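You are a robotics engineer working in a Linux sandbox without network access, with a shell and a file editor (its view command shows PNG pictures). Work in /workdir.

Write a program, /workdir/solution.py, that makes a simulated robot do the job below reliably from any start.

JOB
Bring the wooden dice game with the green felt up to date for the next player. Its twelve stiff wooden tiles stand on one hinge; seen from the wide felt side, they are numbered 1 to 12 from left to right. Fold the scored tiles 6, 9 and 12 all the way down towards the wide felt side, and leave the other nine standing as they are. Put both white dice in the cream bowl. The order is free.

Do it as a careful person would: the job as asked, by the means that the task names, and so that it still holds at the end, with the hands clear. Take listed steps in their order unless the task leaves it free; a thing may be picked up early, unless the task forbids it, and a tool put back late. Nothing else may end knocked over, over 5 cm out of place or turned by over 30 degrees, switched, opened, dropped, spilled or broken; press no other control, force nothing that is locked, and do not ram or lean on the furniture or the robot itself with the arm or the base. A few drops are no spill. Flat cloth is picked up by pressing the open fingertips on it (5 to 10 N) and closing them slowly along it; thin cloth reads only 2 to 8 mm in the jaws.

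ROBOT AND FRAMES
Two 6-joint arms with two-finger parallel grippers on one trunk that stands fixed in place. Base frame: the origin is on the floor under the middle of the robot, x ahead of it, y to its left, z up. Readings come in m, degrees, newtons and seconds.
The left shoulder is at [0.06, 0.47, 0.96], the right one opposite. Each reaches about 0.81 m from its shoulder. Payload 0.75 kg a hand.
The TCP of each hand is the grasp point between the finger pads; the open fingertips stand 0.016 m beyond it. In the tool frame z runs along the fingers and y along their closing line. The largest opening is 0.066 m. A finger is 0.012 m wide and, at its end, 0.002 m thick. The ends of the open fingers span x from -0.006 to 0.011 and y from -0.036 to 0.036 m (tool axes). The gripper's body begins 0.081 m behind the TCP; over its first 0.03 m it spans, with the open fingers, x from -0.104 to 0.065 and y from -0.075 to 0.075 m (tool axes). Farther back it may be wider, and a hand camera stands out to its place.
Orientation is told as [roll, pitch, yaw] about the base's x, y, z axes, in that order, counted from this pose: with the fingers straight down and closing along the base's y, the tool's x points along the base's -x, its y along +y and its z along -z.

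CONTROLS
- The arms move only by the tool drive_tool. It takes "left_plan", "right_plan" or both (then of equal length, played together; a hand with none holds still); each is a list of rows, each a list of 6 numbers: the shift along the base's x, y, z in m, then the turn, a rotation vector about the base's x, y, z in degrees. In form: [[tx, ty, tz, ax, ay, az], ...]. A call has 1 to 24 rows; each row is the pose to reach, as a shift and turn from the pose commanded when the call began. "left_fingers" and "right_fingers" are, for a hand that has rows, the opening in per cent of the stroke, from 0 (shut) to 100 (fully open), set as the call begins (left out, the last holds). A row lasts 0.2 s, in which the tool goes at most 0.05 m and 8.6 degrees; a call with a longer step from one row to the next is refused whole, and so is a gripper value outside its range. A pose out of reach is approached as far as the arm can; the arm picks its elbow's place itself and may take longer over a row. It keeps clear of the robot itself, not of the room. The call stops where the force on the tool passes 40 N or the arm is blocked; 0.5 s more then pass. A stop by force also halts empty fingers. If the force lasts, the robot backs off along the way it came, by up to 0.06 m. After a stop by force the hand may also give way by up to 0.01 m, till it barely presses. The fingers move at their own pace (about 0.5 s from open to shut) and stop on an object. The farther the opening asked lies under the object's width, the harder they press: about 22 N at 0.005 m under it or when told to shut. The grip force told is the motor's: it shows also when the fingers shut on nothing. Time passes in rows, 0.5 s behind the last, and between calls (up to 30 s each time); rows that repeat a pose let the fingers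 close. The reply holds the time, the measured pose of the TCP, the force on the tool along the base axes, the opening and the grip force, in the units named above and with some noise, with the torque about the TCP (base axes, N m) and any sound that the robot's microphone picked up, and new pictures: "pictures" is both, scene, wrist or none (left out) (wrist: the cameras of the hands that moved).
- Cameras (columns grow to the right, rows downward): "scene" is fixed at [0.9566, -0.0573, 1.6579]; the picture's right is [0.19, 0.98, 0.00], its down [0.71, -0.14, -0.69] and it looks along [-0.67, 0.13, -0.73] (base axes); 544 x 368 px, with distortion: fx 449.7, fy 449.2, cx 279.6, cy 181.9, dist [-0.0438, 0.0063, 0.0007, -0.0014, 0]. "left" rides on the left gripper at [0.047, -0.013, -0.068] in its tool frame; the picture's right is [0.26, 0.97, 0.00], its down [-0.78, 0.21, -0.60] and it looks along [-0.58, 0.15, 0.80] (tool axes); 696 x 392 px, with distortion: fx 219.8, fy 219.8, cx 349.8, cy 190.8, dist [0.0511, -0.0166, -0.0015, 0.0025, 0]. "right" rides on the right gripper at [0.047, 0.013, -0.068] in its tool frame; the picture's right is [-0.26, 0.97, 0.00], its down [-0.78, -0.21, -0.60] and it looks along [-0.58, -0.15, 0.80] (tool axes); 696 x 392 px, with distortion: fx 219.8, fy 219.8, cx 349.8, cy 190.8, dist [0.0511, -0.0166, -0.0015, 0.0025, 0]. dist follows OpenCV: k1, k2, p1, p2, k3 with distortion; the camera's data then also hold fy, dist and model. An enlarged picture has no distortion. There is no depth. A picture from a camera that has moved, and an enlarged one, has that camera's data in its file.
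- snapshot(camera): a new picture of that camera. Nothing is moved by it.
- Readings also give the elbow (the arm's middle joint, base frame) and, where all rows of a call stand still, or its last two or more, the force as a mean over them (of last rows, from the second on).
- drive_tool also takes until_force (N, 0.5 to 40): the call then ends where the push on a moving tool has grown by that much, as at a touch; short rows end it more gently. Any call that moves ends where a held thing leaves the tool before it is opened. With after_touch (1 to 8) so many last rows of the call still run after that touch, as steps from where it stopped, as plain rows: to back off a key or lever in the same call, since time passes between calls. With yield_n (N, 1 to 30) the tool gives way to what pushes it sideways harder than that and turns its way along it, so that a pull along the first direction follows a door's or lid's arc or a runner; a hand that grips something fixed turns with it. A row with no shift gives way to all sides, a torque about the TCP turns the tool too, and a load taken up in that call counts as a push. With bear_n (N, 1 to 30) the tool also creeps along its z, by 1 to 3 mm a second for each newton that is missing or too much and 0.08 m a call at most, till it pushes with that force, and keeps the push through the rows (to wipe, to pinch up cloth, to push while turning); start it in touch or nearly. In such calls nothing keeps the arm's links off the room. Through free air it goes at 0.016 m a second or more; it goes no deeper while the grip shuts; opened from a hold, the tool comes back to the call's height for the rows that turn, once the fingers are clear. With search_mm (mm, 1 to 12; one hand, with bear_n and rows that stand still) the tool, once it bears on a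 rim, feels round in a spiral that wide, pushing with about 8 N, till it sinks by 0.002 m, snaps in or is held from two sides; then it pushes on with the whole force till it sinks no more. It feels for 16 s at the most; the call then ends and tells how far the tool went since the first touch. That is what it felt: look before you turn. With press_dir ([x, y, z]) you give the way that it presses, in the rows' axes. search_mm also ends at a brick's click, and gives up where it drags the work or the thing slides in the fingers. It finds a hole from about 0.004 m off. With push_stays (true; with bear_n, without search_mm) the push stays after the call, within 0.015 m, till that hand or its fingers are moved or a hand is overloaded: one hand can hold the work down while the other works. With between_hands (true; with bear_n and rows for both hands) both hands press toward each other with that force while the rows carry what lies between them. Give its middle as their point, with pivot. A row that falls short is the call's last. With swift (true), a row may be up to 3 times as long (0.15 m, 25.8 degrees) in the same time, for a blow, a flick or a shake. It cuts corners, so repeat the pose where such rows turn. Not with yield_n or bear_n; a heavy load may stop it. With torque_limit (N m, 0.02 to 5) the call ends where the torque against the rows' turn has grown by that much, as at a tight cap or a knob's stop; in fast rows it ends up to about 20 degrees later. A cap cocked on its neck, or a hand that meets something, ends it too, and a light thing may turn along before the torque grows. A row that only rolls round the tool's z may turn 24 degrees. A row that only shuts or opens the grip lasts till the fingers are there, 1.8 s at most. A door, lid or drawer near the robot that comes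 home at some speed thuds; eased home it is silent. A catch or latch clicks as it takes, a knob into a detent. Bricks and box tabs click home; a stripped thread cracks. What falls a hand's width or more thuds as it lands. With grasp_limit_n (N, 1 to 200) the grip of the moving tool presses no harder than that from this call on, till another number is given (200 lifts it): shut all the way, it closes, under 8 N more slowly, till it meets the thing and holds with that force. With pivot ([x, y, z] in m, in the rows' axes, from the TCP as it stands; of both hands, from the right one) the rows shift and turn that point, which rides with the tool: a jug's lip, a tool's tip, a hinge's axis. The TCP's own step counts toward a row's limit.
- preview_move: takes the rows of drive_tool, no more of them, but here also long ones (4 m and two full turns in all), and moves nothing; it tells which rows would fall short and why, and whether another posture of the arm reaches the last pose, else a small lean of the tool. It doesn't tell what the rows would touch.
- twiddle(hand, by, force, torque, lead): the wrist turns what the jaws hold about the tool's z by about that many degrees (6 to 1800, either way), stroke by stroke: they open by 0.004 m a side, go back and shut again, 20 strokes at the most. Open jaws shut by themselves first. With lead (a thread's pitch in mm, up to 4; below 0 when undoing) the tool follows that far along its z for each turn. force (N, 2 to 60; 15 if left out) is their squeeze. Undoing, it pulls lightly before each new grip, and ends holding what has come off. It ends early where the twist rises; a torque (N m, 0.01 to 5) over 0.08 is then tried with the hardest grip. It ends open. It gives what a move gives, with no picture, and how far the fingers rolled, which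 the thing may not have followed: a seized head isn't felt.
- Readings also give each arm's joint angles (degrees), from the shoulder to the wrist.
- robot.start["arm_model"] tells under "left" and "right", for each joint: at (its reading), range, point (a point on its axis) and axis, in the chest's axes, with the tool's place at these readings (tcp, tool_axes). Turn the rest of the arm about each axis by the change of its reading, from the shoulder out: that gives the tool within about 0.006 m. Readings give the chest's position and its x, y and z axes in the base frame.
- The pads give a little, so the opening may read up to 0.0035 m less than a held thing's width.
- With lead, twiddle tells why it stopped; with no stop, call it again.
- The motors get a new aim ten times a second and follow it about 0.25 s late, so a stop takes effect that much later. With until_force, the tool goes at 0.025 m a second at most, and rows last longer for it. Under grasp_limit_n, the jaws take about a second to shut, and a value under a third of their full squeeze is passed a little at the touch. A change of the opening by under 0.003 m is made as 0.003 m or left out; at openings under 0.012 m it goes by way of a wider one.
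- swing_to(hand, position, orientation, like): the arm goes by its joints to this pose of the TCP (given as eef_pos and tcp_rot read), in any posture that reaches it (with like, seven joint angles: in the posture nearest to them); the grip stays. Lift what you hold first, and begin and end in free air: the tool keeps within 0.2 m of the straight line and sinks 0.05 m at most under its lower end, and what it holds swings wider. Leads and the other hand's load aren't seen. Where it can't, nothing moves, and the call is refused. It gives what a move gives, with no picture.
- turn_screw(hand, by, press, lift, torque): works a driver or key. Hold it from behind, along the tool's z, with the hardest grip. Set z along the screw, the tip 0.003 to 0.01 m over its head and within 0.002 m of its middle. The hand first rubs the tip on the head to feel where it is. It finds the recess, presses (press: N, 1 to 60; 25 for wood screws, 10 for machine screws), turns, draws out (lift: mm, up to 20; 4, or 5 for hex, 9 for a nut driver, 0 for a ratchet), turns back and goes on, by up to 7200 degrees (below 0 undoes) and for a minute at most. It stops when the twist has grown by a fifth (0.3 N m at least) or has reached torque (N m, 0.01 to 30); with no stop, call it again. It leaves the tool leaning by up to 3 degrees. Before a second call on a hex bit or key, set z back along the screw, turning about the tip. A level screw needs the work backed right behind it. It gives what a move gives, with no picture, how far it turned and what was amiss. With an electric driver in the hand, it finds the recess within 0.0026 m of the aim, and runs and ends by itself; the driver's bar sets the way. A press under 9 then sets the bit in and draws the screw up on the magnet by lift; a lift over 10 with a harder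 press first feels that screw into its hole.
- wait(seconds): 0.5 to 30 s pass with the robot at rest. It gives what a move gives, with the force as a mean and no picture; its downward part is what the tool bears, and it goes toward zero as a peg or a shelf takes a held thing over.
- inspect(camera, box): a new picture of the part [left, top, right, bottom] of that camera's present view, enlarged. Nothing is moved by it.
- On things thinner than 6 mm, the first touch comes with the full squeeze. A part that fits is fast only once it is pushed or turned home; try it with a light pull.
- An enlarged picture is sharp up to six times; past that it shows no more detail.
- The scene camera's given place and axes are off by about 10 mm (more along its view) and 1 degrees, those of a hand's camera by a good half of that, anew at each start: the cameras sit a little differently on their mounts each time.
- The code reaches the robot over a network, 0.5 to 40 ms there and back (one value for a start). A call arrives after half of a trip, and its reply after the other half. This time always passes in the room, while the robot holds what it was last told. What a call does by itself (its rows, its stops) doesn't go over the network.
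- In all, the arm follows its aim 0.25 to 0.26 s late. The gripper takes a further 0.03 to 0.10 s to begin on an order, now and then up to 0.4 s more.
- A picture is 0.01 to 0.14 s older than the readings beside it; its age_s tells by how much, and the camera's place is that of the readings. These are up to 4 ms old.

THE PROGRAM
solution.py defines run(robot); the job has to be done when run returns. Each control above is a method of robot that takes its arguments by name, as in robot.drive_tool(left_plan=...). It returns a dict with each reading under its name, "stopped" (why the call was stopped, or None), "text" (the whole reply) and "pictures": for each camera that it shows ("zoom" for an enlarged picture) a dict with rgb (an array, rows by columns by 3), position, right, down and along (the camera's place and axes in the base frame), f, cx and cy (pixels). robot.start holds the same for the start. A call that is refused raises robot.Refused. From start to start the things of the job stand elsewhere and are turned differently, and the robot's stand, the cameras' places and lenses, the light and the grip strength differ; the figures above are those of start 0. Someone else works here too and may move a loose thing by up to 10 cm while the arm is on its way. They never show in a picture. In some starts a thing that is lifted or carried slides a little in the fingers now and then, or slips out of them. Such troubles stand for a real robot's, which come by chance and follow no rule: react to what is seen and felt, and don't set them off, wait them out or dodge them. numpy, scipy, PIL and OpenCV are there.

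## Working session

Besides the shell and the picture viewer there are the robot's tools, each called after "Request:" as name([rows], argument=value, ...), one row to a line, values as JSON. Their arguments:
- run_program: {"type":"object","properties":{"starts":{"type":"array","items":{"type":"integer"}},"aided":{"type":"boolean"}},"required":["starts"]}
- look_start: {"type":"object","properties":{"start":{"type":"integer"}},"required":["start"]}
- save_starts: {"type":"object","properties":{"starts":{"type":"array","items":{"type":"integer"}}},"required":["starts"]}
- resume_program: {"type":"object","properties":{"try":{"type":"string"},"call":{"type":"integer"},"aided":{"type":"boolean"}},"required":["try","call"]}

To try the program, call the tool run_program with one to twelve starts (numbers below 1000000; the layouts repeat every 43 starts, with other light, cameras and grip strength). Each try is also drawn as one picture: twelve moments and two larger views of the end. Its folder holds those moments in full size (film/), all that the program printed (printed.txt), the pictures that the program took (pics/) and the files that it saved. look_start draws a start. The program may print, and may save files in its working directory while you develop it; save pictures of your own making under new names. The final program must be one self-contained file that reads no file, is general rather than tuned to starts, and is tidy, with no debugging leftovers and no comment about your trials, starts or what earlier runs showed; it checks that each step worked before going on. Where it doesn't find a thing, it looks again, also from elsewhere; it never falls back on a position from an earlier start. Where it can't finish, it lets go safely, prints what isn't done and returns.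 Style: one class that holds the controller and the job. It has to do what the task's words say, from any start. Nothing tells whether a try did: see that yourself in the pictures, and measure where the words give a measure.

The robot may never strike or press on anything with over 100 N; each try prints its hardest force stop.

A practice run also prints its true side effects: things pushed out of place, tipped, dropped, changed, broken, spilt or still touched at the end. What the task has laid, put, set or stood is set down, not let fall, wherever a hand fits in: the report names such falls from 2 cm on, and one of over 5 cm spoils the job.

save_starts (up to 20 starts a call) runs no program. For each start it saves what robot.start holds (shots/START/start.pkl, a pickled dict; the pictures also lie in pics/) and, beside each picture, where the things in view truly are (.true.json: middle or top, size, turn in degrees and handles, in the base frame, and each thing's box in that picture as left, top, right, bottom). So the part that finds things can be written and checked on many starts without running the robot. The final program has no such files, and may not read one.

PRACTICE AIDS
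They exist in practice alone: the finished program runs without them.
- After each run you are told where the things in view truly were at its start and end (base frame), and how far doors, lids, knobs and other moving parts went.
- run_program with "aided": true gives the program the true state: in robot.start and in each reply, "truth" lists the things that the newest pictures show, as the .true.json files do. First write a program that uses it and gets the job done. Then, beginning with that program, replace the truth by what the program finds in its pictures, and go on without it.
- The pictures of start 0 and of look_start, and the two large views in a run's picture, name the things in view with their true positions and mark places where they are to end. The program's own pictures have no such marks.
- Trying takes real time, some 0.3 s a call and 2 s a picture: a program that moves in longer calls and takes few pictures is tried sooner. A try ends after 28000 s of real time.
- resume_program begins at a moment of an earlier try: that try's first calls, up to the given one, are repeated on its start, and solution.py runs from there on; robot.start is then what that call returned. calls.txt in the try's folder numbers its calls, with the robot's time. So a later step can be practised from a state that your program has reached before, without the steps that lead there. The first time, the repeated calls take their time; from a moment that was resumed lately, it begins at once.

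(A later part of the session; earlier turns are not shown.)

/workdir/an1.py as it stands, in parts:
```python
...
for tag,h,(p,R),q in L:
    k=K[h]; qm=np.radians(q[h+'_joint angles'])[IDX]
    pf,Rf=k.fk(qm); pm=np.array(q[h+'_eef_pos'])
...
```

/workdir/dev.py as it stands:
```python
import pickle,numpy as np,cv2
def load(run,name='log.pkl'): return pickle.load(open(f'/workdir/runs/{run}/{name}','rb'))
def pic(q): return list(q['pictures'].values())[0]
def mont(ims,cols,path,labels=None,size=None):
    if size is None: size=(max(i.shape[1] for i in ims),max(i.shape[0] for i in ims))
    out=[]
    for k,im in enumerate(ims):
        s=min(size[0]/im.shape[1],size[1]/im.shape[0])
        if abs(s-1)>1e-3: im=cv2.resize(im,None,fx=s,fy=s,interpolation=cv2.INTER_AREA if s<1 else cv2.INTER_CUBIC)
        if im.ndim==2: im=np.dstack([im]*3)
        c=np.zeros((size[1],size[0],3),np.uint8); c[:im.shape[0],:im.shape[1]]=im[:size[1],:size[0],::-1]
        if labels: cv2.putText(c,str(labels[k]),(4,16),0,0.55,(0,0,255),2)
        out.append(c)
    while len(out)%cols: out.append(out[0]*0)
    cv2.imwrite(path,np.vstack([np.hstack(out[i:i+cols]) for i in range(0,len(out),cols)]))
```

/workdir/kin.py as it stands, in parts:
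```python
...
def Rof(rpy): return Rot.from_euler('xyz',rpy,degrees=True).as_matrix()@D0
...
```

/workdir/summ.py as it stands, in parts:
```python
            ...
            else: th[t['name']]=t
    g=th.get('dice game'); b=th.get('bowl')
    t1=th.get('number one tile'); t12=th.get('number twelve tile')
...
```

View /workdir/v1.png

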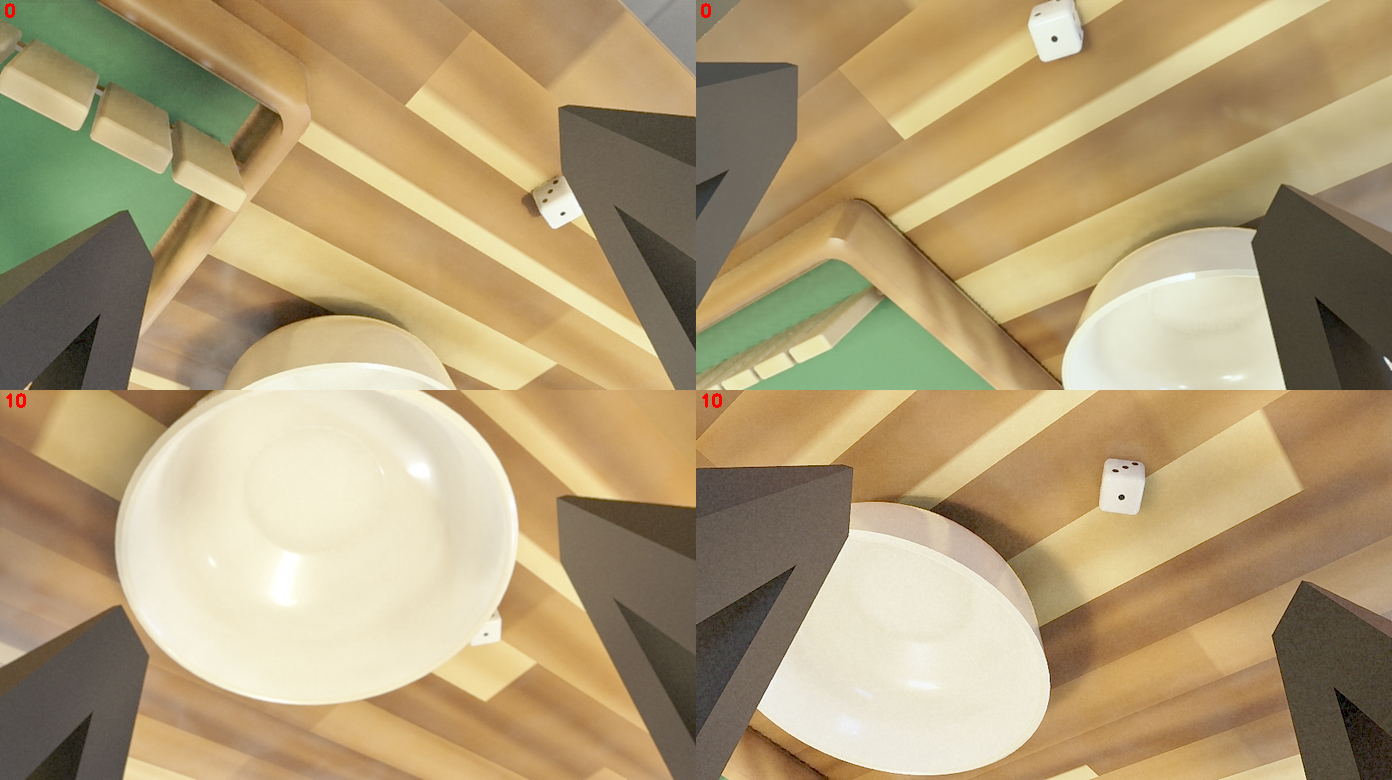

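```bash
cd /workdir; cat > vis.py <<'E'
import numpy as np, cv2
from scipy.spatial.transform import Rotation as Rot
from scipy.ndimage import map_coordinates
def rv(v): return Rot.from_rotvec(v).as_matrix()
class View:
    def __init__(s,p):
        s.rgb=p['rgb']; s.pos=np.array(p['position'],float); s.R=Rot.from_matrix(np.array([p['right'],p['down'],p['along']]).T).as_matrix()
        s.f=np.array([p['f'],p.get('fy',p['f'])]); s.c=np.array([p['cx'],p['cy']]); s.dist=np.array(p.get('dist',np.zeros(5)),float)
        s.h,s.w=s.rgb.shape[:2]
    def pix(s,X):
        z=np.maximum(X[...,2],1e-4); x=X[...,0]/z; y=X[...,1]/z; r=np.minimum(x*x+y*y,3.6); k1,k2,p1,p2,k3=s.dist
        k=1+r*(k1+r*(k2+r*k3))
        return np.stack([x*k+2*p1*x*y+p2*(r+2*x*x),y*k+p1*(r+2*y*y)+2*p2*x*y],-1)*s.f+s.c
    def ray(s,uv):
        K=np.array([[s.f[0],0,s.c[0]],[0,s.f[1],s.c[1]],[0,0,1]])
        n=cv2.undistortPointsIter(np.array(uv,float).reshape(-1,1,2),K,s.dist,None,None,(3,20,1e-6))[:,0]
        return np.c_[n,np.ones(len(n))]
    def inside(s,uv,m=3): return (uv[...,0]>m)&(uv[...,0]<s.w-1-m)&(uv[...,1]>m)&(uv[...,1]<s.h-1-m)
def samp(F,uv): return map_coordinates(F,[uv[...,1],uv[...,0]],order=1,mode='nearest')
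def search(F,uv,n,r):
    """F rises along n. returns offset, strength"""
    t=np.arange(-r-1.5,r+1.51,0.5); P=samp(F,uv[:,None]+t[None,:,None]*n[:,None])
    g=(P[:,4:]+P[:,3:-1]-P[:,1:-3]-P[:,:-4])/2; t=t[2:-2]
    k=np.argmax((g*(1-0.5*(t/(r+0.5))**2))[:,1:-1],1)+1; i=np.arange(len(uv)); a,b,c=g[i,k-1],g[i,k],g[i,k+1]
    return t[k]+0.25*np.clip((a-c)/np.minimum(a-2*b+c,-1e-9),-1,1),b
NOM={'right':(np.array([0.047,0.0128,-0.068]),np.array([[-0.26,0.97,0],[-0.78,-0.21,-0.6],[-0.577,-0.153,0.803]])),'left':(np.array([0.047,-0.0128,-0.068]),np.array([[0.26,0.97,0],[-0.78,0.21,-0.6],[-0.577,0.153,0.803]]))}
E
cat > fing.py <<'E'
from dev import *; from kin import *; from vis import *
from scipy.optimize import least_squares
from scipy.sparse import lil_matrix
np.set_printoptions(linewidth=200,precision=4,suppress=True)
nom={}
for h in('left','right'):
    A=[];B=[]
    for s in range(30):
        d=pickle.load(open(f'shots/{s}/start.pkl','rb')); v=View(d['pictures'][h]); R=Rof(d[h+'_tcp_rot'])
        A.append(R.T@(v.pos-d[h+'_eef_pos'])); B.append(Rot.from_matrix(R.T@v.R).as_rotvec())
    nom[h]=(np.median(A,0),rv(np.median(B,0)))
print(nom)
def model(sh,w):
    xa,xb,zt,t,g,dx1,dy1,dx3,dy3=sh; P=[];T=[];O=[]
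    for s in(-1,1):
        for u in np.linspace(0.002,0.028,14): P.append([xa+dx1*u,s*(w/2+t+dy1*u),zt-u]); T.append([dx1,s*dy1,-1]); O.append([1,s*0.3,1])
        if w>0.03:
            for u in np.linspace(0.15,0.85,6): P.append([xa+(xb-xa)*u,s*(w/2+g),zt]); T.append([1,0,0]); O.append([0,-s,0.3])
            for u in np.linspace(0.002,0.034,14): P.append([xb+dx3*u,s*(w/2+g+dy3*u),zt-u]); T.append([dx3,s*dy3,-1]); O.append([-0.3,-s,0])
    return np.array(P),np.array(T),np.array(O)
def cam(h,m,X): return (X-nom[h][0]-m[...,None,:3])@(rv(m[3:])@nom[h][1] if m.ndim==1 else nom[h][1])
def proj(v,h,m,sh,w):
    P,T,O=model(sh,w); uv=v.pix(cam(h,m,P)); t=v.pix(cam(h,m,P+1e-4*T))-uv; n=t[:,::-1]*[1,-1]; n/=np.linalg.norm(n,axis=1)[:,None]
    n*=np.sign(((v.pix(cam(h,m,P+1e-4*O))-uv)*n).sum(1))[:,None]; return uv,n
def feat(v): return np.log(cv2.GaussianBlur(v.rgb[...,:2].max(2).astype(np.float32),(0,0),0.7)+25)
if __name__=='__main__':
    st,L=load('005_start0'); v=View(pic([x for x in L if x[0]=='openz'][0][2]))
    def bp(uv,z=None,y=None,x=None):
        d=nom['right'][1]@v.ray([uv])[0]; o=nom['right'][0]
        k,val=(2,z) if z is not None else ((1,y) if y is not None else (0,x))
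        return o+d*(val-o[k])/d[k]
    pts=[bp(u,z=0.016) for u in[(127,210),(153,257),(560,106),(561,172)]]; print(np.array(pts))
    print(bp((130,390),y=pts[1][1]),bp((690,390),y=pts[3][1]))
    for x in(0.012,0.016,0.02): print(bp((0,272),x=x),bp((696,113),x=x))
E
python3 fing.py
```

```text
{'left': (array([ 0.0476, -0.0124, -0.0675]), array([[ 0.2561, -0.776 , -0.5763],
       [ 0.9667,  0.2052,  0.1532],
       [-0.0006, -0.5964,  0.8027]])), 'right': (array([ 0.0475,  0.0125, -0.0675]), array([[-0.2561, -0.7758, -0.5766],
       [ 0.9666, -0.206 , -0.1522],
       [-0.0007, -0.5964,  0.8027]]))}
[[ 0.0103 -0.0314  0.016 ]
 [ 0.0016 -0.0313  0.016 ]
 [ 0.01    0.0319  0.016 ]
 [ 0.0001  0.0314  0.016 ]]
[-0.0044 -0.0313 -0.0071] [-0.0001  0.0314 -0.027 ]
[ 0.012  -0.0451  0.0027] [0.012  0.0429 0.0011]
[ 0.016  -0.0386 -0.0052] [ 0.016   0.0395 -0.0066]
[ 0.02   -0.0321 -0.0131] [ 0.02    0.0361 -0.0143]
```

```bash
cd /workdir; cat > fing2.py <<'E'
from fing import *
sh=np.array([0.0085,-0.0015,0.016,0.001,0.0,0.3,0.35,-0.1,0.0])
groups=[]
for s in(0,6,10,26):
    st,L=load(f'005_start{s}')
    for h,part in(('right',0),('left',1)):
        g=[]
        for t in('open','openz','half','shut'):
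            x=[x for x in L if x[0]==t][part]; v=View(pic(x[2])); g.append((v,feat(v),x[1][h+'_opening']))
        groups.append((h,g,s))
for s in range(30):
    if s in(0,6,10,26): continue
    d=pickle.load(open(f'shots/{s}/start.pkl','rb'))
    for h in('right','left'): v=View(d['pictures'][h]); groups.append((h,[(v,feat(v),0.066)],s))
def coarse(h,v,F,w,sh):
    P,T,O=model(sh,w); uv0,n=proj(v,h,np.zeros(6),sh,w)
    a=np.arange(-0.018,0.0181,0.0012); G=np.stack(np.meshgrid(a,a,a),-1).reshape(-1,3); m=np.c_[G,G*0]
    uv=v.pix(cam(h,m,P[::2])); n=n[::2]
    sc=np.clip(samp(F,uv+2.5*n)-samp(F,uv-2.5*n),-0.5,0.5).mean(1)-(G**2).sum(1)*100
    return m[np.argmax(sc)],sc.max()
M=[];SC=[]
for h,g,s in groups:
    m,sc=coarse(h,*g[0],sh); M.append(m); SC.append(sc)
print(np.round(SC,2))
keep=[i for i in range(len(groups)) if SC[i]>0.2]; groups=[groups[i] for i in keep]; M=np.array(M)[keep]
for r in(8,6,4,3,2,2):
    obs=[]
    for (h,g,s),m in zip(groups,M):
        o=[]
        for v,F,w in g:
            k=v.f[0]/220; uv,n=proj(v,h,m,sh,w); d,st=search(F,uv,n,int(r*k)); ok=v.inside(uv)&(st>0.25); o.append((uv+d[:,None]*n,n,ok))
        obs.append(o)
    def res(i,m,sh):
        h,g,s=groups[i]; out=[((proj(v,h,m,sh,w)[0]-t)*n).sum(1)[ok]/0.4 for (v,F,w),(t,n,ok) in zip(g,obs[i])]
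        return np.concatenate(out+[m[:3]/0.005,m[3:]/0.008])
    for it in range(3):
        N=9+6*len(groups); H=np.zeros((N,N)); b=np.zeros(N); allr=[]
        for i in range(len(groups)):
            x=np.r_[sh,M[i]]; r0=res(i,M[i],sh); J=np.array([(res(i,(x+1e-6*e)[9:],(x+1e-6*e)[:9])-r0)/1e-6 for e in np.eye(15)]).T
            W=1/(1+(r0/(r/2))**2); W[-6:]=1; ix=np.r_[0:9,9+6*i:15+6*i]; H[np.ix_(ix,ix)]+=J.T@(W[:,None]*J); b[ix]+=J.T@(W*r0); allr.append(r0[:-6])
        d=-np.linalg.solve(H+1e-6*np.eye(N),b); sh=sh+d[:9]; M=M+d[9:].reshape(-1,6)
    print(r,sh,np.median(np.abs(np.concatenate(allr)))*0.4)
print(len(M),M.mean(0),M.std(0),np.abs(M).max(0))
for (h,g,s),m in list(zip(groups,M))[:8]: print(s,h,m[:3]*1000,np.degrees(m[3:]))
pickle.dump({(s,h):m for (h,g,s),m in zip(groups,M)},open('mounts.pkl','wb'))
E
time python3 fing2.py
```

```text
{'left': (array([ 0.0476, -0.0124, -0.0675]), array([[ 0.2561, -0.776 , -0.5763],
       [ 0.9667,  0.2052,  0.1532],
       [-0.0006, -0.5964,  0.8027]])), 'right': (array([ 0.0475,  0.0125, -0.0675]), array([[-0.2561, -0.7758, -0.5766],
       [ 0.9666, -0.206 , -0.1522],
       [-0.0007, -0.5964,  0.8027]]))}
[0.46 0.47 0.48 0.43 0.47 0.46 0.47 0.49 0.36 0.48 0.41 0.49 0.42 0.44 0.41 0.48 0.43 0.5  0.46 0.48 0.35 0.48 0.43 0.41 0.42 0.5  0.39 0.49 0.45 0.48 0.44 0.5  0.4  0.49 0.43 0.49 0.43 0.43 0.39
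 0.48 0.36 0.48 0.42 0.45 0.42 0.49 0.4  0.44 0.39 0.43 0.44 0.47 0.39 0.44 0.37 0.48 0.42 0.48 0.44 0.47]
8 [ 0.0093 -0.0011  0.0163  0.0001  0.0003  0.209   0.4252 -0.2907  0.0683] 0.13678789165097907
6 [ 0.0094 -0.0011  0.0163  0.0002  0.0003  0.2079  0.416  -0.3195  0.0793] 0.13783330469963803
4 [ 0.0094 -0.001   0.0162  0.0002  0.0003  0.2067  0.419  -0.3236  0.0812] 0.13103072806968635
3 [ 0.0094 -0.001   0.0161  0.0002  0.0003  0.206   0.4209 -0.3263  0.0826] 0.12684583141271794
2 [ 0.0094 -0.0009  0.0161  0.0002  0.0002  0.2055  0.4221 -0.3295  0.0841] 0.1231250997442953
2 [ 0.0094 -0.0009  0.0161  0.0002  0.0002  0.2054  0.4224 -0.3303  0.0845] 0.1228846810319924
60 [ 0.     -0.     -0.     -0.0008 -0.0001  0.0002] [0.005  0.004  0.0058 0.0054 0.0064 0.0061] [0.0122 0.0099 0.0132 0.016  0.0275 0.0158]
0 right [ 0.2514  0.9322 -4.7349] [ 0.2799  0.4366 -0.2542]
0 left [-6.9257  2.7525  1.941 ] [-0.0667  0.3967  0.4376]
6 right [ 2.502  -6.2568  2.9313] [-0.1019  1.5738  0.4756]
6 left [-5.9351 -4.888   4.5438] [ 0.539  -0.2656  0.0729]
10 right [ 0.17    1.6676 -2.6318] [0.2068 0.0518 0.2207]
10 left [-4.6929 -1.4919 -3.0483] [0.9139 0.1645 0.4058]
26 right [  6.6703   5.0077 -13.2307] [0.0033 0.0965 0.5182]
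26 left [ 1.1299 -3.1463  3.3646] [-0.0499  0.3436 -0.1756]
real	0m12.313s
user	0m11.558s
sys	0m0.931s
```

```bash
cd /workdir
cat > game.py <<'E'
from dev import *; from kin import *; from vis import *
np.set_printoptions(linewidth=200,precision=4,suppress=True)
nom={'left':(np.array([0.0476,-0.0124,-0.0675]),Rot.from_matrix([[0.2561,-0.776,-0.5763],[0.9667,0.2052,0.1532],[-0.0006,-0.5964,0.8027]]).as_matrix()),'right':(np.array([0.0475,0.0125,-0.0675]),Rot.from_matrix([[-0.2561,-0.7758,-0.5766],[0.9666,-0.206,-0.1522],[-0.0007,-0.5964,0.8027]]).as_matrix())}
MOUNT=pickle.load(open('mounts.pkl','rb'))
# zf,hx,hy,rw,zt, tw,tt,l0,l1,px,pz,lean
SH=np.array([0.008,0.099,0.159,0.005,0.030, 0.0115,0.004,-0.005,0.045,-0.070,0.028,20.])
def tileframe(sh,ang):
    a=np.radians(ang-sh[11]); return np.stack([np.cos(a),0*a,-np.sin(a)],-1),np.stack([np.sin(a),0*a,np.cos(a)],-1)
YS=(np.arange(12)-5.5)*0.026
def label(sh,o,D,ang):
    """0 other, 1 felt, 2+i tile"""
    zf,hx,hy,rw,zt,tw,tt,l0,l1,px,pz,_=sh
    t=(zf-o[2])/np.minimum(D[:,2],-1e-6); P=o+t[:,None]*D; felt=(abs(P[:,0])<hx)&(abs(P[:,1])<hy)
    for k,hh in((0,hx),(1,hy)):
        nrm=np.hypot(D[:,k],D[:,2])
        for s in(-1,1):
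            d=((s*(hh+rw)-o[k])*(-D[:,2])+(zt-o[2])*D[:,k])/nrm*s
            felt&=d>rw
    lab=felt.astype(int); N,U=tileframe(sh,ang); best=np.full(len(D),np.inf)
    for i in range(12):
        B=np.array([N[i],[0,1,0],U[i]]); oo=B@(o-[px,YS[i],pz]); dd=D@B.T+1e-12
        a=(np.array([-tt,-tw,l0])-oo)/dd; b=(np.array([tt,tw,l1])-oo)/dd
        t0=np.minimum(a,b).max(1); hit=(t0<np.maximum(a,b).min(1))&(t0<best)&(t0>0); lab[hit]=2+i; best[hit]=t0[hit]
    return lab
def edges(sh,o,ang):
    zf,hx,hy,rw,zt,tw,tt,l0,l1,px,pz,_=sh; P=[];T=[];K=[]
    for k,hh,ll in((0,hx,hy),(1,hy,hx)):
        for s in(-1,1):
            u=np.linspace(-1,1,80 if k==0 else 50)*(ll-0.006); p=np.zeros((len(u),3)); p[:,1-k]=u; t=np.zeros_like(p); t[:,1-k]=1
            a=p.copy(); a[:,k]=s*hh; a[:,2]=zf
            c=np.array([s*(hh+rw),zt]); d=c-o[[k,2]]; d/=np.linalg.norm(d); c=c+s*rw*np.array([d[1],-d[0]])
            b=p.copy(); b[:,k]=c[0]; b[:,2]=c[1]
            P+=[a,b]; T+=[t,t]; K+=[np.zeros(len(u)),np.ones(len(u))]
    N,U=tileframe(sh,ang); Y=np.array([0,1.,0])
    for i in range(12):
        loc=[];tan=[]
        for a in(-tt,tt):
            for l in(l0,l1):
                for y in np.linspace(-0.7,0.7,4)*tw: loc.append([a,y,l]); tan.append([0,1,0])
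            for y in(-tw,tw):
                for l in np.linspace(l0+0.004,l1-0.004,6): loc.append([a,y,l]); tan.append([0,0,1])
        for y in(-tw,tw):
            for l in(l0,l1): loc.append([0,y,l]); tan.append([1,0,0])
        B=np.array([N[i],Y,U[i]]); P.append(np.array(loc)@B+[px,YS[i],pz]); T.append(np.array(tan)@B); K.append(np.full(len(loc),2+i))
    return np.vstack(P),np.vstack(T),np.concatenate(K)
def green(v):
    f=cv2.GaussianBlur(v.rgb.astype(np.float32),(0,0),0.6); return (f[...,1]-f[...,0])/(f[...,1]+f[...,0]+20)
def fingermask(v,h,m,w):
    M=np.zeros((v.h,v.w),np.uint8)
    parts=[[[-0.002,-0.001,0.017],[0.0105,-0.001,0.017],[0.0105,0.002,0.017],[0.021,0.025,-0.035],[0.021,-0.001,-0.035],[-0.02,-0.001,-0.035],[-0.02,0.025,-0.035]],
           [[x,y,z] for x in(-0.02,0.022) for y,z in((0,-0.016),(0.022,-0.016),(0.036,-0.026),(0.04,-0.045),(0,-0.06),(0.04,-0.06))]]
    for s in(-1,1):
        for p in parts:
            p=np.array(p)*[1,s,1]+[0,s*w/2,0]; uv=v.pix((p-nom[h][0]-m[:3])@(rv(m[3:])@nom[h][1]))
            cv2.fillConvexPoly(M,cv2.convexHull(np.clip(uv,-3000,3000).astype(np.int32)),1)
    return M
def moved(o,R,d): return o+d[:3],rv(d[3:])@R
def observe(v,F,mask,sh,o,R,ang,r):
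    P,T,K=edges(sh,o,ang); X=(P-o)@R; uv=v.pix(X); t=v.pix(X+1e-4*T@R)-uv; n=t[:,::-1]*[1,-1]; n/=np.linalg.norm(n,axis=1)[:,None]+1e-12
    ok=v.inside(uv)&(X[:,2]>0.02); ok[ok]=mask[uv[ok,1].astype(int),uv[ok,0].astype(int)]==0; I=np.flatnonzero(ok); uv=uv[I]; n=n[I]
    L=np.array([label(sh,o,v.ray(uv+e*n)@R.T,ang)==1 for e in(-2,-0.3,0.3,2)])
    keep=(L[0]==L[1])&(L[2]==L[3])&(L[0]!=L[3]); n=n*np.where(L[3],1,-1)[:,None]; I=I[keep];uv=uv[keep];n=n[keep]
    d,st=search(F,uv,n,r); return I,uv+d[:,None]*n,n,st>0.12,d
def fit(v,F,mask,sh,o0,R0,ang,radii=(30,24,16,10,6,4,3,2,2),d=None):
    d=np.zeros(6) if d is None else d; S=np.array([0.02]*3+[0.08]*3)
    for r in radii:
        o,R=moved(o0,R0,d); I,tg,n,ok,off=observe(v,F,mask,sh,o,R,ang,r); P=edges(sh,o,ang)[0][I][ok]
        def res(d): o,R=moved(o0,R0,d); return ((v.pix((P-o)@R)-tg[ok])*n[ok]).sum(1)
        for it in range(4):
            r0=res(d); J=np.array([(res(d+1e-6*e)-r0)/1e-6 for e in np.eye(6)]).T; c=max(0.7,r/4); W=1/(1+(r0/c)**2)/c**2/4
            d=d-np.linalg.solve(J.T@(W[:,None]*J)+np.diag(1/S**2),J.T@(W*r0)+d/S**2)
    return d,len(I),(np.abs(res(d))<1).sum()/max(1,len(I))
def draw(v,F,mask,sh,o,R,ang,k=2):
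    im=cv2.resize(v.rgb,None,fx=k,fy=k,interpolation=cv2.INTER_CUBIC); I,tg,n,ok,off=observe(v,F,mask,sh,o,R,ang,2); uv=tg-off[:,None]*n
    for u,g in zip(uv,ok&(abs(off)<1)): cv2.circle(im,tuple(np.round((u+0.5)*k-0.5).astype(int)),1,(0,0,255) if g else (255,0,0),-1)
    cv2.drawContours(im,[c*k for c in cv2.findContours(mask,cv2.RETR_EXTERNAL,cv2.CHAIN_APPROX_SIMPLE)[0]],-1,(255,255,255),1); return im
def items(runs=(0,6,10,26)):
    out=[]
    for s in runs:
        st,L=load(f'005_start{s}'); g=np.array([t for t in st['truth'] if t['name']=='dice game'][0]['centre']); g[2]=0.92; h='right'; m=MOUNT[s,h]
        for t,l,q in L:
            if t!='game': continue
            v=View(pic(q)); Rt=v.R@nom[h][1].T; pt=v.pos-Rt@nom[h][0]
            out.append(dict(s=s,v=v,F=green(v),mask=fingermask(v,h,m,l[h+'_opening']),o=pt+Rt@(nom[h][0]+m[:3])-g,R=Rt@rv(m[3:])@nom[h][1],pt=pt-g,Rt=Rt,q=l[h+'_joint angles'],g=g))
    return out
if __name__=='__main__':
    IT=items(); ang=np.zeros(12); sh=SH.copy()
    for a in IT: a['d'],n,fr=fit(a['v'],a['F'],a['mask'],sh,a['o'],a['R'],ang); a['fr']=fr
    print(np.round([a['fr'] for a in IT],2))
    free=[0,1,2,3,4,5,6,7,8]
    for r in(6,5,4,3,3,2,2,2):
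        good=[a for a in IT if a['fr']>0.25]; N=len(free)+6*len(good); H=np.zeros((N,N)); b=np.zeros(N); nf=len(free)
        for i,a in enumerate(good):
            I,tg,n,ok,off=observe(a['v'],a['F'],a['mask'],sh,*moved(a['o'],a['R'],a['d']),ang,r)
            def res(x):
                s2=sh.copy(); s2[free]=x[:nf]; o,R=moved(a['o'],a['R'],x[nf:]); return ((a['v'].pix((edges(s2,o,ang)[0][I][ok]-o)@R)-tg[ok])*n[ok]).sum(1)
            x=np.r_[sh[free],a['d']]; r0=res(x); J=np.array([(res(x+1e-6*e)-r0)/1e-6 for e in np.eye(nf+6)]).T; W=1/(1+(r0/(r/3))**2)
            ix=np.r_[0:nf,nf+6*i:nf+6+6*i]; H[np.ix_(ix,ix)]+=J.T@(W[:,None]*J); b[ix]+=J.T@(W*r0)
        d=-np.linalg.solve(H+1e2*np.eye(N),b); sh[free]+=d[:nf]
        for i,a in enumerate(good): a['d']=a['d']+d[nf+6*i:nf+6+6*i]
        print(sh)
    for a in IT:
        a['d'],n,fr=fit(a['v'],a['F'],a['mask'],sh,a['o'],a['R'],ang); d=a['d']; tip=a['pt']+a['Rt']@[0.004,0,0.016]
        print(a['s'],n,round(fr,2),'tip err',np.round(1000*(a['o']+d[:3]+rv(d[3:])@(tip-a['o'])-tip),1),'rot',np.round(np.degrees(d[3:]),1))
    mont([draw(a['v'],a['F'],a['mask'],sh,*moved(a['o'],a['R'],a['d']),ang)[:560,200:1200] for a in[IT[1],IT[3],IT[12],IT[39]]],2,'v1.png',size=(800,448))
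E
time python3 game.py | sed 's/  */ /g'
```

```text
[0.72 0.93 0.78 0.74 0.64 0.78 0.98 0.93 0.72 0.99 0.84 1. 0.72 0.67 0.63 0.74 1. 1. 0.73 0.75 0.71 0.57 0.82 0.64 0.64 0.76 0.91 0.61 0.69 0.88 0.74 0.59 0.8 0.63 0.68 0.77 0.88 0.58 0.72
 0.94]
[ 0.008 0.0972 0.1575 0.0494 0.0166 0.0112 0.0048 -0.0031 0.0453 -0.07 0.028 20. ]
[ 0.0077 0.0981 0.1583 0.0196 0.012 0.0109 0.0047 -0. 0.049 -0.07 0.028 20. ]
[ 0.0095 0.0959 0.1559 0.0074 0.0114 0.0108 0.0048 -0.0044 0.0461 -0.07 0.028 20. ]
[ 0.0091 0.0948 0.1544 0.0062 0.0109 0.0106 0.005 -0.0069 0.0424 -0.07 0.028 20. ]
[ 0.0083 0.094 0.1532 0.0044 0.0096 0.0105 0.005 -0.0092 0.0395 -0.07 0.028 20. ]
[ 0.0082 0.0937 0.1528 0.0027 0.0091 0.0105 0.005 -0.0098 0.0385 -0.07 0.028 20. ]
[ 0.0083 0.0936 0.1526 0.0009 0.0087 0.0105 0.0051 -0.0102 0.0375 -0.07 0.028 20. ]
[ 0.0085 0.0935 0.1525 0.0002 0.0085 0.0105 0.0051 -0.0103 0.0366 -0.07 0.028 20. ]
0 563 0.86 tip err [ 0.2 2.7 -7.9] rot [ 0.9 -1.7 1.1]
0 359 0.97 tip err [ 3.3 3. -6.4] rot [ 0.8 -1. 1. ]
0 476 0.86 tip err [ 1.4 -1.2 -3.1] rot [ 1.6 -0.3 1.1]
0 367 0.85 tip err [ 2.9 2.4 -8.6] rot [ 0.9 -0.5 0.8]
0 373 0.85 tip err [ 2.7 2.1 -6.8] rot [ 1.3 -0.8 0.8]
0 224 0.89 tip err [-1. 5.6 -6.6] rot [ 0.5 -1.2 0.5]
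0 157 0.97 tip err [ 3.8 3.9 -6.3] rot [ 0.6 -0.9 1. ]
0 243 0.98 tip err [ 3.7 1.3 -3.9] rot [ 1.4 -0.3 1.1]
0 282 0.8 tip err [ 2. 1.7 -9.4] rot [ 1.1 -1.7 1.2]
0 164 0.99 tip err [ 0. 3.1 -7. ] rot [1. 0.1 0.7]
6 398 0.95 tip err [-0.4 2.5 -3.9] rot [ 1.9 -1. 0.2]
6 275 1.0 tip err [ 1.5 0.1 -2.5] rot [ 2.3 -0.6 0.3]
6 336 0.69 tip err [-4.6 -8.1 8.2] rot [4.1 0.5 0.7]
6 406 0.7 tip err [ 0.7 -2.9 -0.3] rot [3.1 1. 0.3]
6 407 0.75 tip err [ 1.7 -0. -4.4] rot [2.9 0.3 0.2]
6 220 0.86 tip err [-3. 5.7 -4.9] rot [ 1.5 -0.9 -0.6]
6 276 1.0 tip err [ 1.6 -0.6 -2. ] rot [ 2.6 -0.8 0.2]
6 206 1.0 tip err [-2.3 0.3 -0.9] rot [ 2.3 -0.8 0. ]
6 309 0.84 tip err [ 0.2 1.5 -5.8] rot [ 2.2 -1.6 0.3]
6 252 0.72 tip err [-1.5 4.8 -4.7] rot [ 1.6 1. -0.4]
10 555 0.8 tip err [ -4.2 1.6 -10.5] rot [ 2.6 -1.6 3.7]
10 384 0.64 tip err [ 1.2 4.2 -8.4] rot [ 2.1 -0.2 3.5]
10 474 0.89 tip err [ 1.1 -0.3 -7.8] rot [2.6 0.8 2.5]
10 353 0.84 tip err [ 1.3 2. -5.7] rot [3. 0.4 2.3]
10 349 0.82 tip err [ 2. 2.5 -5.6] rot [ 3.3 -0.2 2.3]
10 215 0.9 tip err [-1.4 9.6 -5.1] rot [ 1.6 -0.7 1.5]
10 165 0.93 tip err [ 2.7 8.4 -5.9] rot [ 1.3 -0.2 2.8]
10 294 0.63 tip err [ 0.1 -0.5 -6.2] rot [ 3.5 -0.1 3.3]
10 288 0.79 tip err [ 0.6 2.6 -9.1] rot [ 2.8 -1.9 2.9]
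10 66 0.97 tip err [-2.7 9.8 -8.1] rot [1.7 0.5 1.8]
26 539 0.82 tip err [-3. -0.6 -8. ] rot [2.9 0.8 3.2]
26 444 0.75 tip err [ 3.4 0.4 -5.8] rot [2.8 2.6 3.1]
26 398 0.9 tip err [-0.2 -4.7 -5. ] rot [2.5 2.8 1.9]
26 469 0.87 tip err [ 0.3 -0.6 -4.7] rot [2.9 2.6 1.4]
26 514 0.86 tip err [ 0.7 2.2 -4.3] rot [3.6 1.8 1.5]
26 245 0.89 tip err [-3.6 8.7 -4.5] rot [1.9 0.8 0.5]
26 211 0.87 tip err [ 1.1 1.8 -4.4] rot [3.2 1.5 2.1]
26 334 0.65 tip err [ 0.1 -2.9 -4.4] rot [3.4 2.2 2.6]
26 326 0.79 tip err [ 0.9 2.6 -7.4] rot [4. 0.2 2.3]
26 64 0.94 tip err [-6.7 7.5 -7.9] rot [1.5 1.5 1.1]
real	0m12.114s
user	0m12.131s
sys	0m0.132s
```

View /workdir/v1.png

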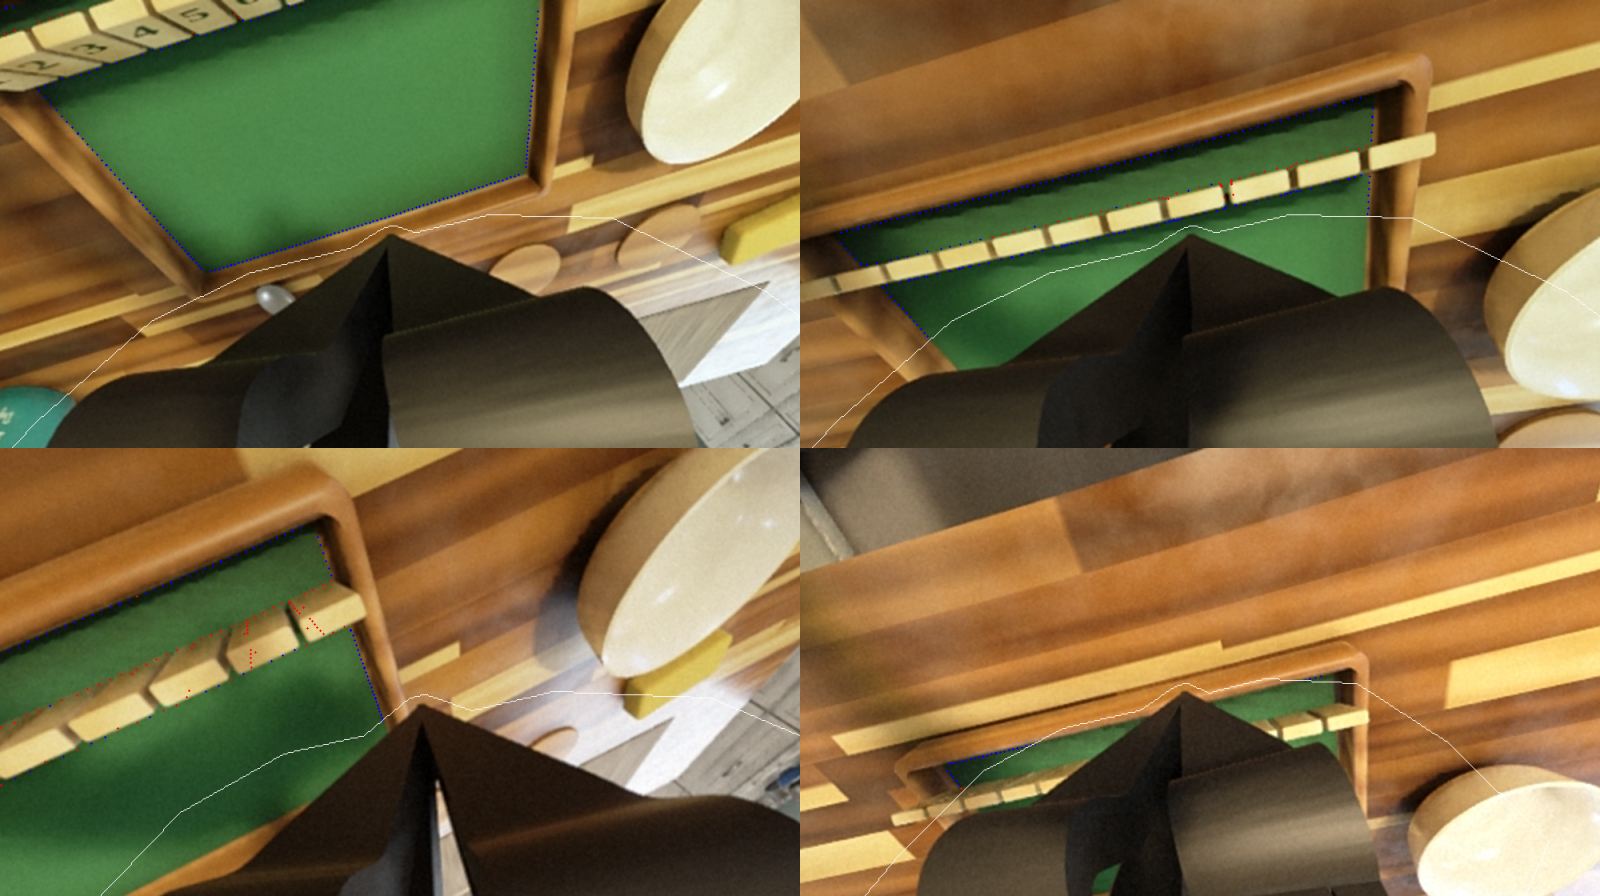

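```bash
cd /workdir; python3 - <<'E'
s=open('game.py').read()
s=s.replace("-0.070,0.028,20.])","-0.070,0.028,20.,0.011,0.0])").replace("px,pz,_=sh","px,pz,_,tw2,sl=sh")
s=s.replace("c=np.array([s*(hh+rw),zt])","c=np.array([s*(hh+sl+rw),zt])").replace("d=((s*(hh+rw)-o[k])","d=((s*(hh+sl+rw)-o[k])")
s=s.replace("    return np.vstack(P),np.vstack(T),np.concatenate(K)","""    for i in range(12):
        B=np.array([N[i],Y,U[i]]); loc=[[a,y*tw2,l1-0.0003] for y in(-1,1) for a in(-0.002,0,0.002)]
        P.append(np.array(loc)@B+[px,YS[i],pz]); T.append(np.tile(N[i],(6,1))); K.append(np.array([-1,-1,-1,-2,-2,-2]))
    return np.vstack(P),np.vstack(T),np.concatenate(K)""")
s=s.replace("return (f[...,1]-f[...,0])/(f[...,1]+f[...,0]+20)","return (f[...,1]-f[...,0])/(f[...,1]+f[...,0]+20),np.log(f[...,0]+f[...,1]+60)")
s=s.replace("n=n*np.where(L[3],1,-1)[:,None]; I=I[keep];uv=uv[keep];n=n[keep]","""top=K[I]<0
    inw=((v.pix((P[I]+np.outer(np.where(K[I]==-1,1e-4,-1e-4),[0,1,0])-o)@R)-uv)*n).sum(1)
    keep=np.where(top,(r<=6)&(abs(inw)*260>12),keep)
    n=n*np.where(top,np.sign(inw),np.where(L[3],1,-1))[:,None]; I=I[keep];uv=uv[keep];n=n[keep];top=top[keep]""")
s=s.replace("d,st=search(F,uv,n,r); return","d,st=np.where(top,search(F[1],uv,n,r),search(F[0],uv,n,r)); return")
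s=s.replace("[0.021,0.025,-0.035],[0.021,-0.001,-0.035],[-0.02,-0.001,-0.035],[-0.02,0.025,-0.035]]","[0.021,0.023,-0.035],[0.021,-0.001,-0.035],[-0.02,-0.001,-0.035],[-0.02,0.023,-0.035]]")
s=s.replace("for x in(-0.02,0.022) for y,z in((0,-0.016),(0.022,-0.016),(0.036,-0.026),(0.04,-0.045),(0,-0.06),(0.04,-0.06))","for x in(-0.02,0.02) for y,z in((0,-0.028),(0.02,-0.028),(0.028,-0.036),(0.03,-0.045),(0,-0.06),(0.03,-0.06))")
s=s.replace("free=[0,1,2,3,4,5,6,7,8]","free=[0,1,2,5,6,7,8,12,13]").replace("for r in(6,5,4,3,3,2,2,2):","for r in(6,6,6,5,4,4,3,3,2,2,2,2):").replace("        print(sh)\n","        if r<3: print(sh)\n").replace("H+1e2*np.eye(N)","H+np.diag([1e6]*nf+[1e2]*(N-nf))")
s=s.replace("        print(a['s'],n,","        if a['s'] in(6,26): print(a['s'],n,")
open('game.py','w').write(s)
E
time python3 game.py | sed 's/  */ /g'
```

```text
[0.72 0.87 0.72 0.55 0.64 0.64 0.92 0.86 0.7 0.76 0.79 1. 0.63 0.6 0.62 0.54 1. 1. 0.71 0.74 0.69 0.57 0.67 0.61 0.65 0.58 0.85 0.62 0.69 0.7 0.72 0.51 0.63 0.63 0.65 0.63 0.81 0.6 0.71
 0.66]
[ 0.0075 0.0955 0.156 0.005 0.03 0.0105 0.0048 -0.0047 0.0434 -0.07 0.028 20. 0.0116 0.0031]
[ 0.0075 0.0955 0.156 0.005 0.03 0.0105 0.0048 -0.0047 0.0434 -0.07 0.028 20. 0.0116 0.0031]
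[ 0.0075 0.0955 0.156 0.005 0.03 0.0105 0.0048 -0.0047 0.0434 -0.07 0.028 20. 0.0116 0.0031]
[ 0.0075 0.0955 0.156 0.005 0.03 0.0105 0.0048 -0.0047 0.0434 -0.07 0.028 20. 0.0116 0.0031]
6 266 0.91 tip err [-1.7 0.4 1.1] rot [ 2.2 -0.7 0.5]
6 140 1.0 tip err [0.9 1.2 2.5] rot [ 2.1 -0.2 0.2]
6 285 0.76 tip err [0.1 0.3 1.9] rot [2.5 0.1 0. ]
6 345 0.77 tip err [0. 0.9 0.2] rot [ 2.5 -0.1 0.1]
6 473 0.62 tip err [-0. 1. -1.4] rot [ 2.5 -0.4 0.1]
6 231 0.71 tip err [ 0.5 1.2 -1.8] rot [ 2.6 -0.2 -0.1]
6 139 0.99 tip err [ 0. -0.6 1.1] rot [ 2.5 -0.7 0.2]
6 103 1.0 tip err [-2.1 2. 0.4] rot [ 2.4 -0.7 0.1]
6 247 0.8 tip err [-0.7 0.6 -0.5] rot [ 2.1 -1. 0.3]
6 273 0.79 tip err [-0.6 1.7 -0.6] rot [ 2.6 -0.3 0.1]
26 499 0.79 tip err [-4.7 -0.2 -0.9] rot [2.9 1.1 3.2]
26 402 0.73 tip err [-2.1 -0.6 -0.3] rot [3.2 1.6 3. ]
26 371 0.81 tip err [-2.1 -2. -0.1] rot [2.7 2.9 1.9]
26 446 0.85 tip err [-1.4 0.1 -0.4] rot [3.2 2.7 1.5]
26 472 0.85 tip err [-1. 1.8 -0.6] rot [3.7 1.8 1.5]
26 251 0.74 tip err [-0.8 2.2 -0.5] rot [3.7 1.8 1.1]
26 182 0.85 tip err [-1.1 -0.3 -0.5] rot [3.7 1.5 2. ]
26 262 0.66 tip err [-2.1 -1.6 -0.1] rot [3.3 2.1 2.5]
26 259 0.5 tip err [ -1. -13.9 -1.4] rot [3.7 0.5 2.1]
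26 147 0.72 tip err [-3.3 0.8 -1.3] rot [3. 1.8 1.7]
real	0m18.441s
user	0m18.517s
sys	0m0.106s
```

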